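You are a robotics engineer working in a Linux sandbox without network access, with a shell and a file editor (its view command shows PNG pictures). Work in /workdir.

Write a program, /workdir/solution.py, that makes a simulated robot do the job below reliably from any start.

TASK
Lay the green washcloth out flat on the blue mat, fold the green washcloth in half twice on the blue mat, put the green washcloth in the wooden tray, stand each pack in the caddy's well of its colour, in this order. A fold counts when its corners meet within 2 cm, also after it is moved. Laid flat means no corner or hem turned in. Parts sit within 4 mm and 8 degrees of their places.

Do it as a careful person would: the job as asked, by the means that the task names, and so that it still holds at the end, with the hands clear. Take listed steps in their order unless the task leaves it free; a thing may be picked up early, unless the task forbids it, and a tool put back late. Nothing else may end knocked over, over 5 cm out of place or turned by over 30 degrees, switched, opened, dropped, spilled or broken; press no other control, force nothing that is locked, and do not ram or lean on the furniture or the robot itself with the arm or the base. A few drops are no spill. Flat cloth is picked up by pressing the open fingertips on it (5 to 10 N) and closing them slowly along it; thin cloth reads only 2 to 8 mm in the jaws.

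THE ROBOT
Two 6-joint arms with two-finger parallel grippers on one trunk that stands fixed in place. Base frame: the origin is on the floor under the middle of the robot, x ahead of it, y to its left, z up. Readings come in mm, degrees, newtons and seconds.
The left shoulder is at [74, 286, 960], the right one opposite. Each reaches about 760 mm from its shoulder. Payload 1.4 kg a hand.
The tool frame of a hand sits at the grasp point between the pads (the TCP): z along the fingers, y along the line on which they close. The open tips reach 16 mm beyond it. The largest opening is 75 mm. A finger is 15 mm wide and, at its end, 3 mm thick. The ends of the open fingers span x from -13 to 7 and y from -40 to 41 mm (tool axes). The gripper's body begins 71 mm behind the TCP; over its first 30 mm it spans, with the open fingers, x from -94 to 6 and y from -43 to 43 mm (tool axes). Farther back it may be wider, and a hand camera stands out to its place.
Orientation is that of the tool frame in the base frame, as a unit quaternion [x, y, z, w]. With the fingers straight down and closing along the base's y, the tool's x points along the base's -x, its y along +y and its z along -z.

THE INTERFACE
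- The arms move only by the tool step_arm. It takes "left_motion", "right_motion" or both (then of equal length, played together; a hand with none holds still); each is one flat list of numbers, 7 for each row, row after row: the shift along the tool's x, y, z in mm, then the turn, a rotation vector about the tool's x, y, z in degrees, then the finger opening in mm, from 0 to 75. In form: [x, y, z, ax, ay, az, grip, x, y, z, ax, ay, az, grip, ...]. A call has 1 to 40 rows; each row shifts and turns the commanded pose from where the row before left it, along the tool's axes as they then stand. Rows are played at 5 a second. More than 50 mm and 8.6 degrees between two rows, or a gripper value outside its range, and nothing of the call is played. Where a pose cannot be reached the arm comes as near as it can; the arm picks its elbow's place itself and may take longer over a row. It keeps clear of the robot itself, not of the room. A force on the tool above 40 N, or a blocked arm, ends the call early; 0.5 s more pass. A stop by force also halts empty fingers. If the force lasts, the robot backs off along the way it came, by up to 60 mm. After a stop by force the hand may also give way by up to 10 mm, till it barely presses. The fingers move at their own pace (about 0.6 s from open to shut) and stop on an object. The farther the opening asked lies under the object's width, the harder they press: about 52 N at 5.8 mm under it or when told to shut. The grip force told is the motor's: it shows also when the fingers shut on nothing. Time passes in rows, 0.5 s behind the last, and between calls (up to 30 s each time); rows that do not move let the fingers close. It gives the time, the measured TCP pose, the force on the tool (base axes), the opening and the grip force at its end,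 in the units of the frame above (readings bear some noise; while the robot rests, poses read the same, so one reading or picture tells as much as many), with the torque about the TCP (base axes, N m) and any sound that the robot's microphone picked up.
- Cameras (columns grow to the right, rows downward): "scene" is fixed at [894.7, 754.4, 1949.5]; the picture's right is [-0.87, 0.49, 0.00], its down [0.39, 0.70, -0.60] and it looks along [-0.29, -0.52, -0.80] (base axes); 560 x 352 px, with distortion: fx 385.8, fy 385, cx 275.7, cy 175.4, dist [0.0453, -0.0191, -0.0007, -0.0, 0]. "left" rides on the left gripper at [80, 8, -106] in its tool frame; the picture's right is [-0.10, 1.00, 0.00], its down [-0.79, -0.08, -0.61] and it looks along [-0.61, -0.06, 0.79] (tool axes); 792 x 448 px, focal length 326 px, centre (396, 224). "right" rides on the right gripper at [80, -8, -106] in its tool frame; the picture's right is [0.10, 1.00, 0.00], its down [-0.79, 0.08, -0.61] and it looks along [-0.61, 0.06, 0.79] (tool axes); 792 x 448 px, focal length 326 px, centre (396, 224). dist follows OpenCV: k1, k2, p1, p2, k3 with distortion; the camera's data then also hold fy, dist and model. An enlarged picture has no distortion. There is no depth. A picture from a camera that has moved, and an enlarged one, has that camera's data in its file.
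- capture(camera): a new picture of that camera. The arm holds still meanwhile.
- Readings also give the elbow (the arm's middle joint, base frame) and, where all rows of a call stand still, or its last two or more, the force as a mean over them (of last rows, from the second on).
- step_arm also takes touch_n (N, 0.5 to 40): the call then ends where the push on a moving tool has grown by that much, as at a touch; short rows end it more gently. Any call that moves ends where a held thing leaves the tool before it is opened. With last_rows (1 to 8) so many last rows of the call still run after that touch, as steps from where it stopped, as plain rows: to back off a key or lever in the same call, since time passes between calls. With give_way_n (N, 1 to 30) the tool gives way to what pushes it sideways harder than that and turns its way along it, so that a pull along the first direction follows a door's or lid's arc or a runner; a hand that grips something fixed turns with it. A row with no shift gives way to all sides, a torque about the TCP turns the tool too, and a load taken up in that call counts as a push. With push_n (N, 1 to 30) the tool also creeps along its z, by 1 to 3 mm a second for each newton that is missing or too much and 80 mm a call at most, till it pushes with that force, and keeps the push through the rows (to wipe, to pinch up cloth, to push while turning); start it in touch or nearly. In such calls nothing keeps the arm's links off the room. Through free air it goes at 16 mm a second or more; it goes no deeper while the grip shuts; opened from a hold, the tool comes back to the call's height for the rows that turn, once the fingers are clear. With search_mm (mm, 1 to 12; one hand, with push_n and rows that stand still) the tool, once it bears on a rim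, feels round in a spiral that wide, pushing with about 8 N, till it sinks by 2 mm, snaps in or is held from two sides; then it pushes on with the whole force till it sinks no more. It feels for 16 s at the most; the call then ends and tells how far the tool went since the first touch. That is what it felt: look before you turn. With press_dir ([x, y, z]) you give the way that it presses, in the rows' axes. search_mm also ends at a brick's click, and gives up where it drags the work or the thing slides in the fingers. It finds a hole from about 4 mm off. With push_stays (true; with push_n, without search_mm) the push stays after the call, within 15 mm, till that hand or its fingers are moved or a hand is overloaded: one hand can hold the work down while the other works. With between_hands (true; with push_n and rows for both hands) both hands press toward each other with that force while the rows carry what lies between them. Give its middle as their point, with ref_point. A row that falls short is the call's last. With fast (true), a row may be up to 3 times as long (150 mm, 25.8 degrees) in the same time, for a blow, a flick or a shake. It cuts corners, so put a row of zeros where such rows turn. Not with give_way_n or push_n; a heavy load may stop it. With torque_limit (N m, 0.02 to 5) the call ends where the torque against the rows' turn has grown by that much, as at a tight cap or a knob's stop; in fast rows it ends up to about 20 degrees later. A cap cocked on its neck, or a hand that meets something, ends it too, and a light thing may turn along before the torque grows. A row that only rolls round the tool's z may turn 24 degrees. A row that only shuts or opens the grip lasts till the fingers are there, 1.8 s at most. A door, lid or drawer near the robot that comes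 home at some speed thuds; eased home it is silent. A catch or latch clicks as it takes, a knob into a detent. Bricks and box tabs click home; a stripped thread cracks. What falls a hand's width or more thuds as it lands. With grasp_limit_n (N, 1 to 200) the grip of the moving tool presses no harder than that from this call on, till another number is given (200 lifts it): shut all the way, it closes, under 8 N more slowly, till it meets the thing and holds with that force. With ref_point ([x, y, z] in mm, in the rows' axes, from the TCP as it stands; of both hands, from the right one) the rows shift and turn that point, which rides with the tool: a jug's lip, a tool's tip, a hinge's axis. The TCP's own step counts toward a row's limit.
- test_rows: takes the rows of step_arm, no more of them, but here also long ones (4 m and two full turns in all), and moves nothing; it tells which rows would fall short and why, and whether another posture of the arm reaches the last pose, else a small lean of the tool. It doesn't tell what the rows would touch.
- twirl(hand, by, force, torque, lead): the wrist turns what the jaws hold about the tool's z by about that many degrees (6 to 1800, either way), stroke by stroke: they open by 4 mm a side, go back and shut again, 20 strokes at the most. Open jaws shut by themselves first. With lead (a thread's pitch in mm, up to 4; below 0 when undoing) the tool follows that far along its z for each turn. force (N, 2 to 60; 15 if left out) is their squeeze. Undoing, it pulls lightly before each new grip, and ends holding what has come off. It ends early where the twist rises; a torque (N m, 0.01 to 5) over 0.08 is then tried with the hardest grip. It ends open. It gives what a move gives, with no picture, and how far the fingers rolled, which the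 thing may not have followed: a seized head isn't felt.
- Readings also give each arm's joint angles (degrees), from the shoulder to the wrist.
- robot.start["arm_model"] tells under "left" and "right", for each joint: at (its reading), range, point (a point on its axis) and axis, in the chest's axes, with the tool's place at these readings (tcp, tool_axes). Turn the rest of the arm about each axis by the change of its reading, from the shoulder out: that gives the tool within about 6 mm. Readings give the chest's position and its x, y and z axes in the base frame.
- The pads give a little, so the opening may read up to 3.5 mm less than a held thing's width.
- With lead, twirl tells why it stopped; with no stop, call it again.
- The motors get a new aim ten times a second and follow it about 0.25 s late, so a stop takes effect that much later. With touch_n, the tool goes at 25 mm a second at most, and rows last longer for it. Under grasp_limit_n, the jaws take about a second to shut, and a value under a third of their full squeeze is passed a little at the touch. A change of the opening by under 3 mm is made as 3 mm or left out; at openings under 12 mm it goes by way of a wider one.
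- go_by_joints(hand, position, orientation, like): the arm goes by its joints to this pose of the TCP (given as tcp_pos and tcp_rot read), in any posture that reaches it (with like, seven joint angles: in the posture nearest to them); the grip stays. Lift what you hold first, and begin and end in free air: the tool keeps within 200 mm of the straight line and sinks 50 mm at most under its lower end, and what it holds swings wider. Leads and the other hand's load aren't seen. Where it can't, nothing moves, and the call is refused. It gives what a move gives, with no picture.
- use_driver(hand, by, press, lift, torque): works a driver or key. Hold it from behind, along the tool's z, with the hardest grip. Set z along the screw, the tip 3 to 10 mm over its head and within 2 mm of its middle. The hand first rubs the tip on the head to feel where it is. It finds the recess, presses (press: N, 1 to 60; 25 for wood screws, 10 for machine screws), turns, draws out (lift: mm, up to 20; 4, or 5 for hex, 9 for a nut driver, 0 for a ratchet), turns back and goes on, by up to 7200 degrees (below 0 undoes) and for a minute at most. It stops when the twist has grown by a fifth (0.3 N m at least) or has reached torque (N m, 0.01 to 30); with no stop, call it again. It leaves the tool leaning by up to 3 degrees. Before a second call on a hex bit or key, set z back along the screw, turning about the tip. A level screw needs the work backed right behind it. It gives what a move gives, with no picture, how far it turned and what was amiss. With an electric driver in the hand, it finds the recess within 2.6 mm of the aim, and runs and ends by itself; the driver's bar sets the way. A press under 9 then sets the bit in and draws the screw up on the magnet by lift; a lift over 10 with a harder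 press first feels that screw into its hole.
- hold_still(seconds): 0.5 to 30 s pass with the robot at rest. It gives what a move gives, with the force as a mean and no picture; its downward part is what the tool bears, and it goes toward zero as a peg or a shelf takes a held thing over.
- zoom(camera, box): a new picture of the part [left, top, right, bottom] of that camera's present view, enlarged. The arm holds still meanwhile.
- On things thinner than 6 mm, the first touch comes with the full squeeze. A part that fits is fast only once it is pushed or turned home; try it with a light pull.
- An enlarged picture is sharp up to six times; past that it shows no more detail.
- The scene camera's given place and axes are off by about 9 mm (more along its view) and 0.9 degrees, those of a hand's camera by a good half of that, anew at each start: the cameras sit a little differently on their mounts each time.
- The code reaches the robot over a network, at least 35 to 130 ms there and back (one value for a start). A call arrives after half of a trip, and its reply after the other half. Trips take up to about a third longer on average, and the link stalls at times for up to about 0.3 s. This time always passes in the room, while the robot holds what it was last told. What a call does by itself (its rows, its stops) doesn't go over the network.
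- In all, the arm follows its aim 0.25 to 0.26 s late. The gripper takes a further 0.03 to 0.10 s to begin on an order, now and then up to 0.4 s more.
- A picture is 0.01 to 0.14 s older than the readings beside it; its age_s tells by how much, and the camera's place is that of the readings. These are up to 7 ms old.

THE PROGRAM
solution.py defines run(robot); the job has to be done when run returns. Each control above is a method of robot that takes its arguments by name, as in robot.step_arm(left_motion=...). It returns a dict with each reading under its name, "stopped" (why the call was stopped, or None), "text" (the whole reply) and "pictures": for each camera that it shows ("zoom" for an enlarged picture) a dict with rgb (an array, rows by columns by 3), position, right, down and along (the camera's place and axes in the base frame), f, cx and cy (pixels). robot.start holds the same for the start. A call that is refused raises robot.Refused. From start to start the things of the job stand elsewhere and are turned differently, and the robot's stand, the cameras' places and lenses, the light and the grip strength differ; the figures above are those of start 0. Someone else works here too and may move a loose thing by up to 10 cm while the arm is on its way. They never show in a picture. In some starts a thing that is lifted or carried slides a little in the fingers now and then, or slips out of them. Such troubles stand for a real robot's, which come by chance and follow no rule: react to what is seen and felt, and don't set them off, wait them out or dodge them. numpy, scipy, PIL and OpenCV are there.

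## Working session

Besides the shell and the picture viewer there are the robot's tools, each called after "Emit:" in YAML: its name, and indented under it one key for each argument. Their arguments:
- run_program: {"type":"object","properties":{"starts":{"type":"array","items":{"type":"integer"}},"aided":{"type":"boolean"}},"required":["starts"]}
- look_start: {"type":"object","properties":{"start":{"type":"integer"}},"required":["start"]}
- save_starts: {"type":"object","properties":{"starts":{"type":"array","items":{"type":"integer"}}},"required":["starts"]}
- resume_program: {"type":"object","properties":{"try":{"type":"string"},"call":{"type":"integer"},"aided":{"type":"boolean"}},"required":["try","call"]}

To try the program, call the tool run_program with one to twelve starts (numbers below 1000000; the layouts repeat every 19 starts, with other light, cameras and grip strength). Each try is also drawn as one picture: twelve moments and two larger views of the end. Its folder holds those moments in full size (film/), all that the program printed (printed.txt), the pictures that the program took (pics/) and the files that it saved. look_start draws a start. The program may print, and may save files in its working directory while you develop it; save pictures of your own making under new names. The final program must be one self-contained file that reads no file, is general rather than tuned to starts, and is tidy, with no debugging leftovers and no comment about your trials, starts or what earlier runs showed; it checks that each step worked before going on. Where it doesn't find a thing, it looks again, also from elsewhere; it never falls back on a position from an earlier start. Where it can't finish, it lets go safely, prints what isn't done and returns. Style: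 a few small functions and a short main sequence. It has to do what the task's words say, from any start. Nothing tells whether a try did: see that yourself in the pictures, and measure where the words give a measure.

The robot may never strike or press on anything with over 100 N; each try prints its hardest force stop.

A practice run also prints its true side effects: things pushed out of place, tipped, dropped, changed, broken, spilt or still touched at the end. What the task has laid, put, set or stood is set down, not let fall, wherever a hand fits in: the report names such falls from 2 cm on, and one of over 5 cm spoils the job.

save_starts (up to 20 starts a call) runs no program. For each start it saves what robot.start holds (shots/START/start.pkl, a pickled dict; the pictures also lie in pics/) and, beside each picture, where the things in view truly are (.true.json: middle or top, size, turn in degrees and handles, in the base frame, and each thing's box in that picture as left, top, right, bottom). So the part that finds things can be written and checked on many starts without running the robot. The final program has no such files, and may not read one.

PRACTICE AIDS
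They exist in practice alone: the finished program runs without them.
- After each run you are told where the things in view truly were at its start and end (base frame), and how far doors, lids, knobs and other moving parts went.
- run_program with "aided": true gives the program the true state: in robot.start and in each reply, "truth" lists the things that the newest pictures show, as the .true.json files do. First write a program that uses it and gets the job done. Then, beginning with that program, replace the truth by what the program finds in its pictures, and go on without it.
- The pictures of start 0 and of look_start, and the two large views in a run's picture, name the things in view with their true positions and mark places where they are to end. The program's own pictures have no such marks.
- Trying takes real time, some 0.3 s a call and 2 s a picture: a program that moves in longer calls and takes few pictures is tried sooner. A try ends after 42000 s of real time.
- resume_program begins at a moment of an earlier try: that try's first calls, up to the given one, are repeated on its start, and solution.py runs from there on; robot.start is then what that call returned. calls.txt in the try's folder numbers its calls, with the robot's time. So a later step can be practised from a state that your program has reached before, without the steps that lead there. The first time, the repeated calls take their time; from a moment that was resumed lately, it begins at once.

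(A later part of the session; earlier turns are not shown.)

Emit:
run_program:
  starts: [27,28,29,30,38,39,43,44]
  aided: true

```text
start 27: the program ran to its end; ended at 326 s after 186 calls; force stops 0; side effects: none; picture: runs/092_start27/film.png
truly, at the start (base frame, mm): green washcloth middle [438.0, 342.0, 754.0], its own corners [[512.0, 321.0, 749.0], [491.0, 260.0, 745.0], [349.0, 223.0, 743.0], [360.0, 471.0, 744.0]], 52% lying open; blue mat top [528.0, 0.0, 741.0], turned -90.0 degrees; towel basket top [759.0, 311.0, 745.0], turned -116.0 degrees; baby shampoo bottle middle [339.0, -211.0, 795.0], turned -20.0 degrees; hair rinse bottle middle [446.0, -381.0, 790.0], turned -113.0 degrees; curl spray can middle [464.0, -273.0, 792.0], turned -147.0 degrees; hair butter jar middle [383.0, -380.0, 767.0], turned -8.0 degrees; scalp oil bottle middle [356.0, -489.0, 775.0], turned 51.0 degrees; hair foam bottle middle [363.0, -299.0, 782.0], turned 100.0 degrees; white hair wash caddy middle [588.0, -310.0, 755.0], turned -90.0 degrees
truly, at the end (base frame, mm): green washcloth middle [767.0, 309.0, 760.0], its own corners [[701.0, 278.0, 752.0], [697.0, 286.0, 748.0], [683.0, 275.0, 759.0], [677.0, 285.0, 748.0]], 27% lying open; blue mat top [528.0, 0.0, 741.0], turned -90.0 degrees; towel basket top [759.0, 311.0, 745.0], turned -116.0 degrees; baby shampoo bottle middle [339.0, -211.0, 795.0], turned -20.0 degrees; hair rinse bottle middle [446.0, -381.0, 790.0], turned -113.0 degrees; curl spray can middle [464.0, -273.0, 792.0], turned -147.0 degrees; hair butter jar middle [383.0, -380.0, 767.0], turned -8.0 degrees; scalp oil bottle middle [356.0, -489.0, 775.0], turned 51.0 degrees; hair foam bottle middle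 [363.0, -299.0, 782.0], turned 100.0 degrees; white hair wash caddy middle [588.0, -310.0, 755.0], turned -90.0 degrees; yellow toddler t-shirt middle [547.0, 641.0, 760.0], its own corners (two of the hem, then the upper outer ends) [[502.0, 663.0, 741.0], [534.0, 659.0, 742.0], [485.0, 672.0, 743.0], [577.0, 588.0, 741.0]], the middle of its top edge [554.0, 711.0, 742.0], 28% lying open
done

start 28: the program ran to its end; ended at 326 s after 180 calls; force stops 0; side effects: none; picture: runs/092_start28/film.png
truly, at the start (base frame, mm): green washcloth middle [489.0, 193.0, 754.0], its own corners [[566.0, 170.0, 747.0], [550.0, 105.0, 743.0], [408.0, 71.0, 743.0], [411.0, 320.0, 744.0]], 52% lying open; blue mat top [578.0, -150.0, 741.0], turned -90.0 degrees; towel basket top [755.0, 177.0, 745.0], turned -113.0 degrees; baby shampoo bottle middle [409.0, -637.0, 795.0], turned 147.0 degrees; hair rinse bottle middle [527.0, -532.0, 790.0], turned -137.0 degrees; curl spray can middle [451.0, -504.0, 792.0], turned -86.0 degrees; hair butter jar middle [479.0, -626.0, 767.0], turned -103.0 degrees; scalp oil bottle middle [505.0, -476.0, 775.0], turned 17.0 degrees; hair foam bottle middle [431.0, -416.0, 782.0], turned 100.0 degrees
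truly, at the end (base frame, mm): green washcloth middle [748.0, 162.0, 760.0], its own corners [[669.0, 149.0, 753.0], [669.0, 148.0, 748.0], [664.0, 138.0, 769.0], [663.0, 143.0, 762.0]], 26% lying open; blue mat top [578.0, -150.0, 741.0], turned -90.0 degrees; towel basket top [755.0, 177.0, 745.0], turned -114.0 degrees; baby shampoo bottle middle [409.0, -637.0, 795.0], turned 147.0 degrees; hair rinse bottle middle [527.0, -532.0, 790.0], turned -137.0 degrees; curl spray can middle [451.0, -504.0, 792.0], turned -86.0 degrees; hair butter jar middle [479.0, -626.0, 767.0], turned -103.0 degrees; scalp oil bottle middle [505.0, -476.0, 775.0], turned 17.0 degrees; hair foam bottle middle [431.0, -416.0, 782.0], turned 100.0 degrees; yellow toddler t-shirt middle [596.0, 492.0, 760.0], its own corners (two of the hem, then the upper outer ends) [[552.0, 513.0, 741.0], [584.0, 509.0, 742.0], [534.0, 522.0, 743.0], [627.0, 438.0, 741.0]], the middle of its top edge [604.0, 561.0, 742.0], 28% lying open; white hair wash caddy middle [638.0, -460.0, 755.0], turned -90.0 degrees
done

start 29: the program ran to its end; ended at 416 s after 225 calls; force stops 0; side effects: none; picture: runs/092_start29/film.png
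truly, at the start (base frame, mm): green washcloth middle [384.0, 284.0, 755.0], its own corners [[459.0, 289.0, 771.0], [459.0, 212.0, 743.0], [385.0, 157.0, 743.0], [272.0, 369.0, 744.0]], 48% lying open; blue mat top [478.0, -100.0, 741.0], turned -90.0 degrees; towel basket top [657.0, 241.0, 745.0], turned -116.0 degrees; baby shampoo bottle middle [362.0, -326.0, 795.0], turned 29.0 degrees; hair rinse bottle middle [347.0, -442.0, 790.0], turned -17.0 degrees; curl spray can middle [272.0, -307.0, 792.0], turned 62.0 degrees; hair butter jar middle [315.0, -528.0, 767.0], turned -25.0 degrees; scalp oil bottle middle [284.0, -359.0, 775.0], turned -90.0 degrees; hair foam bottle middle [391.0, -552.0, 782.0], turned 150.0 degrees; white hair wash caddy middle [538.0, -410.0, 755.0], turned -90.0 degrees; wooden tray middle [657.0, 241.0, 760.0], turned -116.0 degrees
truly, at the end (base frame, mm): green washcloth middle [661.0, 246.0, 757.0], its own corners [[578.0, 221.0, 753.0], [584.0, 207.0, 748.0], [580.0, 216.0, 766.0], [577.0, 215.0, 760.0]], 26% lying open; blue mat top [478.0, -100.0, 741.0], turned -90.0 degrees; towel basket top [657.0, 242.0, 745.0], turned -116.0 degrees; baby shampoo bottle middle [362.0, -326.0, 795.0], turned 29.0 degrees; hair rinse bottle middle [347.0, -442.0, 790.0], turned -17.0 degrees; curl spray can middle [272.0, -307.0, 792.0], turned 62.0 degrees; hair butter jar middle [315.0, -528.0, 767.0], turned -25.0 degrees; scalp oil bottle middle [284.0, -359.0, 775.0], turned -90.0 degrees; hair foam bottle middle [391.0, -552.0, 782.0], turned 150.0 degrees; white hair wash caddy middle [538.0, -410.0, 755.0], turned -90.0 degrees; yellow toddler t-shirt middle [497.0, 542.0, 760.0], its own corners (two of the hem, then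 the upper outer ends) [[452.0, 563.0, 741.0], [484.0, 559.0, 742.0], [435.0, 572.0, 743.0], [527.0, 488.0, 741.0]], the middle of its top edge [504.0, 611.0, 742.0], 28% lying open
done

start 30: the program ran to its end; ended at 612 s after 344 calls; force stops 0; side effects: none; picture: runs/092_start30/film.png
truly, at the start (base frame, mm): green washcloth middle [273.0, 245.0, 755.0], its own corners [[352.0, 245.0, 765.0], [342.0, 172.0, 744.0], [268.0, 121.0, 743.0], [169.0, 332.0, 744.0]], 46% lying open; blue mat top [378.0, -100.0, 741.0], turned -90.0 degrees; towel basket top [571.0, 219.0, 745.0], turned -102.0 degrees; baby shampoo bottle middle [293.0, -402.0, 795.0], turned 88.0 degrees; hair rinse bottle middle [292.0, -465.0, 790.0], turned -168.0 degrees; curl spray can middle [318.0, -345.0, 792.0], turned -112.0 degrees; hair butter jar middle [207.0, -574.0, 767.0], turned 100.0 degrees; scalp oil bottle middle [235.0, -340.0, 775.0], turned 159.0 degrees; hair foam bottle middle [235.0, -467.0, 782.0], turned 87.0 degrees; white hair wash caddy middle [438.0, -410.0, 755.0], turned -90.0 degrees; wooden tray middle [571.0, 219.0, 760.0], turned -102.0 degrees
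truly, at the end (base frame, mm): green washcloth middle [577.0, 224.0, 758.0], its own corners [[501.0, 191.0, 748.0], [491.0, 193.0, 750.0], [490.0, 196.0, 756.0], [520.0, 167.0, 748.0]], 28% lying open; blue mat top [378.0, -100.0, 741.0], turned -90.0 degrees; towel basket top [571.0, 219.0, 745.0], turned -102.0 degrees; baby shampoo bottle middle [293.0, -402.0, 795.0], turned 88.0 degrees; hair rinse bottle middle [292.0, -465.0, 790.0], turned -168.0 degrees; curl spray can middle [318.0, -345.0, 792.0], turned -112.0 degrees; hair butter jar middle [207.0, -574.0, 767.0], turned 100.0 degrees; scalp oil bottle middle [235.0, -340.0, 775.0], turned 159.0 degrees; hair foam bottle middle [235.0, -467.0, 782.0], turned 87.0 degrees; white hair wash caddy middle [438.0, -410.0, 755.0], turned -90.0 degrees; yellow toddler t-shirt middle [397.0, 542.0, 760.0], its own corners (two of the hem, then the upper outer ends) [[352.0, 563.0, 741.0], [384.0, 559.0, 742.0], [335.0, 572.0, 743.0], [427.0, 488.0, 741.0]], the middle of its top edge [404.0, 611.0, 742.0], 28% lying open; wooden tray middle [571.0, 219.0, 760.0], turned -102.0 degrees
done

start 38: the program ran to its end; ended at 518 s after 345 calls; force stops 0; side effects: none; picture: runs/092_start38/film.png
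truly, at the start (base frame, mm): green washcloth middle [509.0, 242.0, 756.0], its own corners [[581.0, 235.0, 762.0], [576.0, 175.0, 744.0], [522.0, 122.0, 750.0], [416.0, 325.0, 744.0]], 42% lying open; blue mat top [578.0, -100.0, 741.0], turned -90.0 degrees; towel basket top [782.0, 207.0, 745.0], turned -103.0 degrees; baby shampoo bottle middle [371.0, -461.0, 795.0], turned 174.0 degrees; hair rinse bottle middle [669.0, -570.0, 790.0], turned -144.0 degrees; curl spray can middle [480.0, -338.0, 792.0], turned 32.0 degrees; hair butter jar middle [407.0, -554.0, 767.0], turned -141.0 degrees; scalp oil bottle middle [413.0, -333.0, 775.0], turned -147.0 degrees; hair foam bottle middle [460.0, -412.0, 782.0], turned -41.0 degrees
truly, at the end (base frame, mm): green washcloth middle [761.0, 196.0, 762.0], its own corners [[681.0, 190.0, 748.0], [693.0, 196.0, 748.0], [677.0, 193.0, 785.0], [681.0, 192.0, 753.0]], 26% lying open; blue mat top [578.0, -100.0, 741.0], turned -90.0 degrees; towel basket top [782.0, 207.0, 745.0], turned -103.0 degrees; baby shampoo bottle middle [371.0, -461.0, 795.0], turned 174.0 degrees; hair rinse bottle middle [669.0, -570.0, 790.0], turned -144.0 degrees; curl spray can middle [480.0, -338.0, 792.0], turned 32.0 degrees; hair butter jar middle [407.0, -554.0, 767.0], turned -141.0 degrees; scalp oil bottle middle [413.0, -333.0, 775.0], turned -147.0 degrees; hair foam bottle middle [460.0, -412.0, 782.0], turned -41.0 degrees; wooden tray middle [782.0, 207.0, 760.0], turned -103.0 degrees; yellow toddler t-shirt middle [597.0, 541.0, 760.0], its own corners (two of the hem, then the upper outer ends) [[552.0, 563.0, 741.0], [584.0, 559.0, 742.0], [535.0, 572.0, 743.0], [627.0, 488.0, 741.0]], the middle of its top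 edge [604.0, 611.0, 742.0], 28% lying open; white hair wash caddy middle [638.0, -410.0, 755.0], turned -90.0 degrees
EXC the washcloth could not be laid flat

start 39: the program ran to its end; ended at 301 s after 170 calls; force stops 0; side effects: none; picture: runs/092_start39/film.png
truly, at the start (base frame, mm): green washcloth middle [315.0, 285.0, 755.0], its own corners [[396.0, 279.0, 746.0], [376.0, 213.0, 746.0], [237.0, 152.0, 743.0], [226.0, 402.0, 743.0]], 51% lying open; blue mat top [428.0, -50.0, 741.0], turned -90.0 degrees; towel basket top [619.0, 265.0, 745.0], turned -101.0 degrees; baby shampoo bottle middle [342.0, -408.0, 795.0], turned 54.0 degrees; hair rinse bottle middle [486.0, -530.0, 790.0], turned -167.0 degrees; curl spray can middle [360.0, -256.0, 792.0], turned 46.0 degrees; hair butter jar middle [401.0, -521.0, 767.0], turned -141.0 degrees; scalp oil bottle middle [380.0, -339.0, 775.0], turned 165.0 degrees; hair foam bottle middle [241.0, -537.0, 782.0], turned -132.0 degrees; white hair wash caddy middle [488.0, -360.0, 755.0], turned -90.0 degrees
truly, at the end (base frame, mm): green washcloth middle [621.0, 265.0, 761.0], its own corners [[548.0, 224.0, 752.0], [554.0, 225.0, 748.0], [541.0, 226.0, 762.0], [542.0, 224.0, 756.0]], 25% lying open; blue mat top [428.0, -50.0, 741.0], turned -90.0 degrees; towel basket top [619.0, 265.0, 745.0], turned -101.0 degrees; baby shampoo bottle middle [342.0, -408.0, 795.0], turned 54.0 degrees; hair rinse bottle middle [486.0, -530.0, 790.0], turned -167.0 degrees; curl spray can middle [360.0, -256.0, 792.0], turned 46.0 degrees; hair butter jar middle [401.0, -521.0, 767.0], turned -141.0 degrees; scalp oil bottle middle [380.0, -339.0, 775.0], turned 165.0 degrees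; hair foam bottle middle [241.0, -537.0, 782.0], turned -132.0 degrees; white hair wash caddy middle [488.0, -360.0, 755.0], turned -90.0 degrees; yellow toddler t-shirt middle [447.0, 592.0, 760.0], its own corners (two of the hem, then the upper outer ends) [[402.0, 613.0, 741.0], [434.0, 609.0, 742.0], [385.0, 622.0, 743.0], [477.0, 538.0, 741.0]], the middle of its top edge [454.0, 661.0, 742.0], 28% lying open; wooden tray middle [619.0, 265.0, 760.0], turned -101.0 degrees
done

start 43: the program ran to its end; ended at 324 s after 162 calls; force stops 0; side effects: none; picture: runs/092_start43/film.png
truly, at the start (base frame, mm): green washcloth middle [347.0, 355.0, 755.0], its own corners [[431.0, 358.0, 761.0], [414.0, 282.0, 744.0], [351.0, 233.0, 745.0], [243.0, 442.0, 744.0]], 46% lying open; blue mat top [428.0, 0.0, 741.0], turned -90.0 degrees; towel basket top [630.0, 315.0, 745.0], turned -112.0 degrees; baby shampoo bottle middle [328.0, -262.0, 795.0], turned 88.0 degrees; hair rinse bottle middle [387.0, -245.0, 790.0], turned 95.0 degrees; curl spray can middle [277.0, -410.0, 792.0], turned 131.0 degrees; hair butter jar middle [345.0, -460.0, 767.0], turned 32.0 degrees; scalp oil bottle middle [348.0, -337.0, 775.0], turned 148.0 degrees; hair foam bottle middle [256.0, -484.0, 782.0], turned -149.0 degrees; white hair wash caddy middle [488.0, -310.0, 755.0], turned -90.0 degrees
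truly, at the end (base frame, mm): green washcloth middle [639.0, 309.0, 762.0], its own corners [[563.0, 287.0, 752.0], [565.0, 294.0, 748.0], [558.0, 280.0, 763.0], [560.0, 282.0, 757.0]], 24% lying open; blue mat top [428.0, 0.0, 741.0], turned -90.0 degrees; towel basket top [630.0, 315.0, 745.0], turned -112.0 degrees; baby shampoo bottle middle [328.0, -262.0, 795.0], turned 88.0 degrees; hair rinse bottle middle [387.0, -245.0, 790.0], turned 95.0 degrees; curl spray can middle [277.0, -410.0, 792.0], turned 131.0 degrees; hair butter jar middle [345.0, -460.0, 767.0], turned 32.0 degrees; scalp oil bottle middle [348.0, -337.0, 775.0], turned 148.0 degrees; hair foam bottle middle [256.0, -484.0, 782.0], turned -149.0 degrees; white hair wash caddy middle [488.0, -310.0, 755.0], turned -90.0 degrees; yellow toddler t-shirt middle [447.0, 642.0, 760.0], its own corners (two of the hem, then the upper outer ends) [[402.0, 663.0, 741.0], [434.0, 659.0, 742.0], [385.0, 672.0, 743.0], [477.0, 588.0, 741.0]], the middle of its top edge [454.0, 711.0, 742.0], 28% lying open; wooden tray middle [630.0, 315.0, 760.0], turned -112.0 degrees
done

start 44: the program ran to its end; ended at 496 s after 249 calls; force stops 0; side effects: none; picture: runs/092_start44/film.png
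truly, at the start (base frame, mm): green washcloth middle [443.0, 364.0, 758.0], its own corners [[514.0, 386.0, 766.0], [520.0, 307.0, 743.0], [511.0, 275.0, 747.0], [333.0, 421.0, 763.0]], 36% lying open; blue mat top [528.0, 0.0, 741.0], turned -90.0 degrees; towel basket top [672.0, 320.0, 745.0], turned -95.0 degrees; baby shampoo bottle middle [361.0, -239.0, 795.0], turned -172.0 degrees; hair rinse bottle middle [416.0, -341.0, 790.0], turned 156.0 degrees; curl spray can middle [398.0, -420.0, 792.0], turned 79.0 degrees; hair butter jar middle [459.0, -262.0, 767.0], turned -33.0 degrees; scalp oil bottle middle [352.0, -480.0, 775.0], turned -24.0 degrees; hair foam bottle middle [563.0, -464.0, 782.0], turned -120.0 degrees; white hair wash caddy middle [588.0, -310.0, 755.0], turned -90.0 degrees
truly, at the end (base frame, mm): green washcloth middle [677.0, 333.0, 758.0], its own corners [[637.0, 285.0, 748.0], [606.0, 269.0, 757.0], [597.0, 275.0, 748.0], [609.0, 290.0, 748.0]], 29% lying open; blue mat top [528.0, 0.0, 741.0], turned -90.0 degrees; towel basket top [672.0, 320.0, 745.0], turned -95.0 degrees; baby shampoo bottle middle [361.0, -239.0, 795.0], turned -172.0 degrees; hair rinse bottle middle [416.0, -341.0, 790.0], turned 156.0 degrees; curl spray can middle [398.0, -420.0, 792.0], turned 79.0 degrees; hair butter jar middle [459.0, -262.0, 767.0], turned -33.0 degrees; scalp oil bottle middle [352.0, -480.0, 775.0], turned -24.0 degrees; hair foam bottle middle [563.0, -464.0, 782.0], turned -120.0 degrees; white hair wash caddy middle [588.0, -310.0, 755.0], turned -90.0 degrees; yellow toddler t-shirt middle [547.0, 641.0, 760.0], its own corners (two of the hem, then the upper outer ends) [[502.0, 663.0, 741.0], [534.0, 659.0, 742.0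], [485.0, 672.0, 743.0], [577.0, 588.0, 741.0]], the middle of its top edge [554.0, 711.0, 742.0], 28% lying open
done
```

```bash
cd /workdir; python3 dev/story.py '092*' | sed -E 's/ VERDICT.*//; s/SPREAD_OUT/LAY/g'; for r in runs/092*; do echo $r; grep -hE '^    fold_again|^HAND|^    into_tray' $r/log.txt | tail -6 | sed -n '1,2p;4,6p'; done
```

```text
092_start27 1:.57 (r50>4.2) DRAG 2:.82 (l48>4.2 r48>3.8) LAY 3:.99 (l48>6.1 r48>3.8) h- h+ h+ FOLD_ONCE 4:.50 (l54>4.2) FOLD_AGAIN! 5:.50 (l54>7.7) FOLD_AGAIN 6:.27 sp31 (l75>7.0) INTO_TRAY 7:.31 sp25
092_start28 1:.56 (r50>4.2) DRAG 2:.86 (l48>3.9 r48>3.6) LAY 3:.99 (l48>4.5 r48>3.9) h- h+ h+ FOLD_ONCE 4:.52 SLIDE FOLD_AGAIN! 5:.51 (r54>6.6) FOLD_AGAIN 6:.25 sp10 (l75>7.2) INTO_TRAY 7:.29 sp12
092_start29 1:.52 (l50>4.2) DRAG 2:.78 (l48>4.2 r48>3.8) LAY 3:1.01 (l48>4.8 r48>4.4) h- h- h- h- h- h- h- h- h- h- h- h- LAY FOLD_ONCE! 4:.99 (l48>4.6 r48>3.6) h- h+ h+ FOLD_ONCE 5:.51 SLIDE FOLD_AGAIN! 6:.50 (r54>6.5) FOLD_AGAIN 7:.25 sp14 (l75>8.6) INTO_TRAY 8:.28 sp15
092_start30 1:.51 (r50>4.3) DRAG 2:.84 (l48>3.9 r48>3.9) LAY 3:.90 (l48>3.9 r48>6.2) LAY 4:.88 (l48>3.9 r48>3.9) LAY 5:.91 (l48>6.6 r48>6.2) LAY 6:.88 (l30>3.1 r30>5.5) (r25>3.9) LAY STRETCH 7:.79 (l48>2.7 r48>6.2) LAY 8:.77 (l48>3.5 r48>3.5) LAY 9:1.01 (l48>4.3 r48>3.1) h- h- h- h- h+ h+ FOLD_ONCE 10:.52 SLIDE FOLD_AGAIN! 11:.52 (l54>6.6) FOLD_AGAIN 12:.26 sp27 (l75>9.8) INTO_TRAY 13:.30 sp42
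092_start38 1:.48 (l50>3.7) DRAG 2:.88 (l48>3.0 r48>3.3) LAY 3:.97 (l48>5.5 r48>4.1) LAY 4:.98 (l48>5.9 r48>3.7) h+ h+ FOLD_ONCE 5:.53 SLIDE FOLD_AGAIN! 6:.51 (r54>7.0) FOLD_AGAIN 7:.26 sp12 (l75>11.1) INTO_TRAY 8:.27 sp16 9:.32 sp16 10:.32 sp16 11:.33 sp16 12:.32 sp16 13:.32 sp16 14:.32 sp16 15:.33 sp16 16:.32 sp16 17:.32 sp16 18:.32 sp16 19:.32 sp16 20:.33 sp16 21:.33 sp16 22:.32 sp16 23:.32 sp16 24:.32 sp16 25:.32 sp16 26:.32 sp16 27:.33 sp16 28:.33 sp16 29:.33 sp16 30:.32 sp16 31:.32 sp16 32:.33 sp16 33:.33 sp16 34:.32 sp16 35:.33 sp16 36:.32 sp16 37:.32 sp16 38:.32 sp16 <run_path>.GiveUp: the washcloth could not be laid flat
092_start39 1:.54 (r50>4.4) DRAG 2:.84 (l48>4.0 r48>4.0) LAY 3:1.00 (l48>4.2 r48>3.7) h- h+ h+ FOLD_ONCE 4:.51 (l54>6.6) FOLD_AGAIN 5:.26 sp15 (l75>9.5) INTO_TRAY 6:.27 sp13
092_start43 1:.50 (l50>5.2) DRAG 2:.80 (l48>4.3 r48>3.8) LAY 3:1.00 (l48>4.6 r48>3.8) h+ h+ FOLD_ONCE 4:.51 (l54>6.7) FOLD_AGAIN 5:.25 sp7 (l75>8.4) INTO_TRAY 6:.27 sp16
092_start44 1:.40 (l50>3.8) DRAG 2:.73 (l30>0.0 r30>0.0) (l35>0.0 r35>3.2) (l39>3.5) LAY STRETCH 3:.62 (l48>3.8 r48>5.1) LAY 4:.99 (l48>3.8 r48>4.8) LAY 5:.97 (l48>3.8 r48>3.8) h- h+ h+ FOLD_ONCE 6:.51 (l54>6.7) FOLD_AGAIN 7:.27 sp26 (l75>7.4) INTO_TRAY 8:.32 sp41
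runs/092_start27
    fold_again D(-10,-7|750) C(-8,-9|744) B(6,2|766) A(12,14|752)
HAND taken    w7.0 z212 D(2,-4,6) C(2,-4,12) B(2,-1,-16) A(13,-2,4) sp 13
HAND t36      w5.8 z13 D(-0,2,6) C(-1,2,11) B(2,5,-18) A(14,3,0) sp 19
HAND t36      w43.8 z8 D(1,-3,9) C(3,6,10) B(7,2,-14) A(17,10,3) sp 21
    into_tray D(11,3|752) C(4,8|748) B(-3,-8|759) A(-13,-3|748)
runs/092_start28
    fold_again D(-3,-1|752) C(-2,1|745) B(2,-5|767) A(3,5|761)
HAND taken    w6.9 z213 D(17,3,-1) C(21,4,7) B(7,5,-13) A(15,4,-3) sp 5
HAND t42      w6.3 z27 D(24,1,-3) C(25,6,6) B(12,4,-16) A(20,4,-5) sp 8
HAND t42      w43.8 z19 D(23,4,2) C(27,1,6) B(12,-4,-19) A(19,3,-7) sp 9
    into_tray D(5,3|753) C(4,2|748) B(-5,-5|769) A(-4,0|762)
runs/092_start29
    fold_again D(-2,-0|750) C(-5,-5|744) B(7,2|767) A(0,3|761)
HAND taken    w8.6 z213 D(12,-1,-8) C(16,-2,1) B(2,1,-24) A(8,1,-17) sp 6
HAND t30      w8.2 z9 D(12,1,-5) C(15,-2,3) B(3,3,-25) A(9,2,-17) sp 5
HAND t30      w44.3 z9 D(10,3,-6) C(15,-6,2) B(-2,-0,-24) A(7,0,-15) sp 9
    into_tray D(1,6|753) C(0,-9|748) B(1,1|766) A(-2,1|760)
runs/092_start30
    fold_again D(-1,-3|747) C(1,7|750) B(8,9|755) A(-8,-13|744)
HAND taken    w9.8 z216 D(13,-1,-8) C(17,2,-9) B(16,3,-16) A(14,4,10) sp 9
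HAND t30      w9.4 z12 D(12,-1,-3) C(16,3,-7) B(13,3,-14) A(11,0,16) sp 17
HAND t30      w44.1 z12 D(11,0,2) C(15,6,-5) B(11,6,-13) A(11,-17,16) sp 28
    into_tray D(-2,4|748) C(-11,1|750) B(-14,3|756) A(27,-7|748)
runs/092_start38
    fold_again D(1,-0|752) C(-5,-6|746) B(3,3|765) A(1,3|759)
HAND taken    w10.7 z219 D(19,0,-6) C(19,6,4) B(14,4,-21) A(17,4,-11) sp 7
HAND t51      w10.4 z29 D(13,1,-3) C(15,8,7) B(9,5,-21) A(13,4,-13) sp 18
HAND t51      w44.4 z28 D(29,6,4) C(30,9,10) B(11,7,-16) A(26,2,-3) sp 9
    into_tray D(-3,-1|748) C(10,-2|748) B(-5,3|785) A(-2,0|753)
runs/092_start39
    fold_again D(1,-1|748) C(-8,-5|743) B(5,3|760) A(2,3|754)
HAND taken    w9.5 z212 D(12,-2,-5) C(14,-4,7) B(7,2,-19) A(11,1,-12) sp 6
HAND t30      w8.8 z9 D(11,2,-3) C(13,-0,9) B(8,3,-21) A(11,3,-13) sp 11
HAND t30      w43.6 z9 D(12,4,0) C(13,3,10) B(8,5,-16) A(13,4,-10) sp 10
    into_tray D(2,0|752) C(7,4|748) B(-5,-1|762) A(-3,-3|756)
runs/092_start43
    fold_again D(1,3|749) C(-2,1|744) B(1,-4|769) A(0,0|763)
HAND taken    w8.4 z216 D(19,-1,1) C(22,1,8) B(9,-2,-15) A(15,0,-4) sp 6
HAND t30      w7.2 z12 D(18,3,3) C(21,0,8) B(9,-0,-15) A(14,2,-2) sp 4
HAND t30      w43.8 z10 D(12,2,1) C(14,6,9) B(7,2,-17) A(10,-1,-7) sp 8
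    into_tray D(1,1|752) C(3,8|748) B(-3,-6|763) A(-1,-4|757)
runs/092_start44
    fold_again D(-5,-8|744) C(-1,0|767) B(9,15|753) A(-3,-7|749)
HAND taken    w7.4 z213 D(12,1,10) C(2,-0,-26) B(17,0,-2) A(8,-2,0) sp 9
HAND t30      w6.4 z7 D(-13,-8,22) C(-4,-0,-22) B(13,0,-1) A(2,-2,4) sp 35
HAND t30      w43.8 z7 D(-15,-8,24) C(-1,-6,-18) B(12,-0,-4) A(-2,3,13) sp 38
    into_tray D(23,10|748) C(-4,-12|757) B(-14,-8|748) A(-5,9|748)
```

```bash
cd /workdir && ls && wc -l src/*.py
```

```text
__pycache__
dev
pics
runs
shots
solution.py
src
start0
   425 src/a_core.py
   181 src/b_calib.py
    86 src/c_room.py
    93 src/c_sight.py
   144 src/d_pinch.py
   212 src/e_clothsight.py
   437 src/f_cloth.py
   223 src/g_packsight.py
   326 src/h_packs.py
    29 src/i_main.py
  2156 total
```

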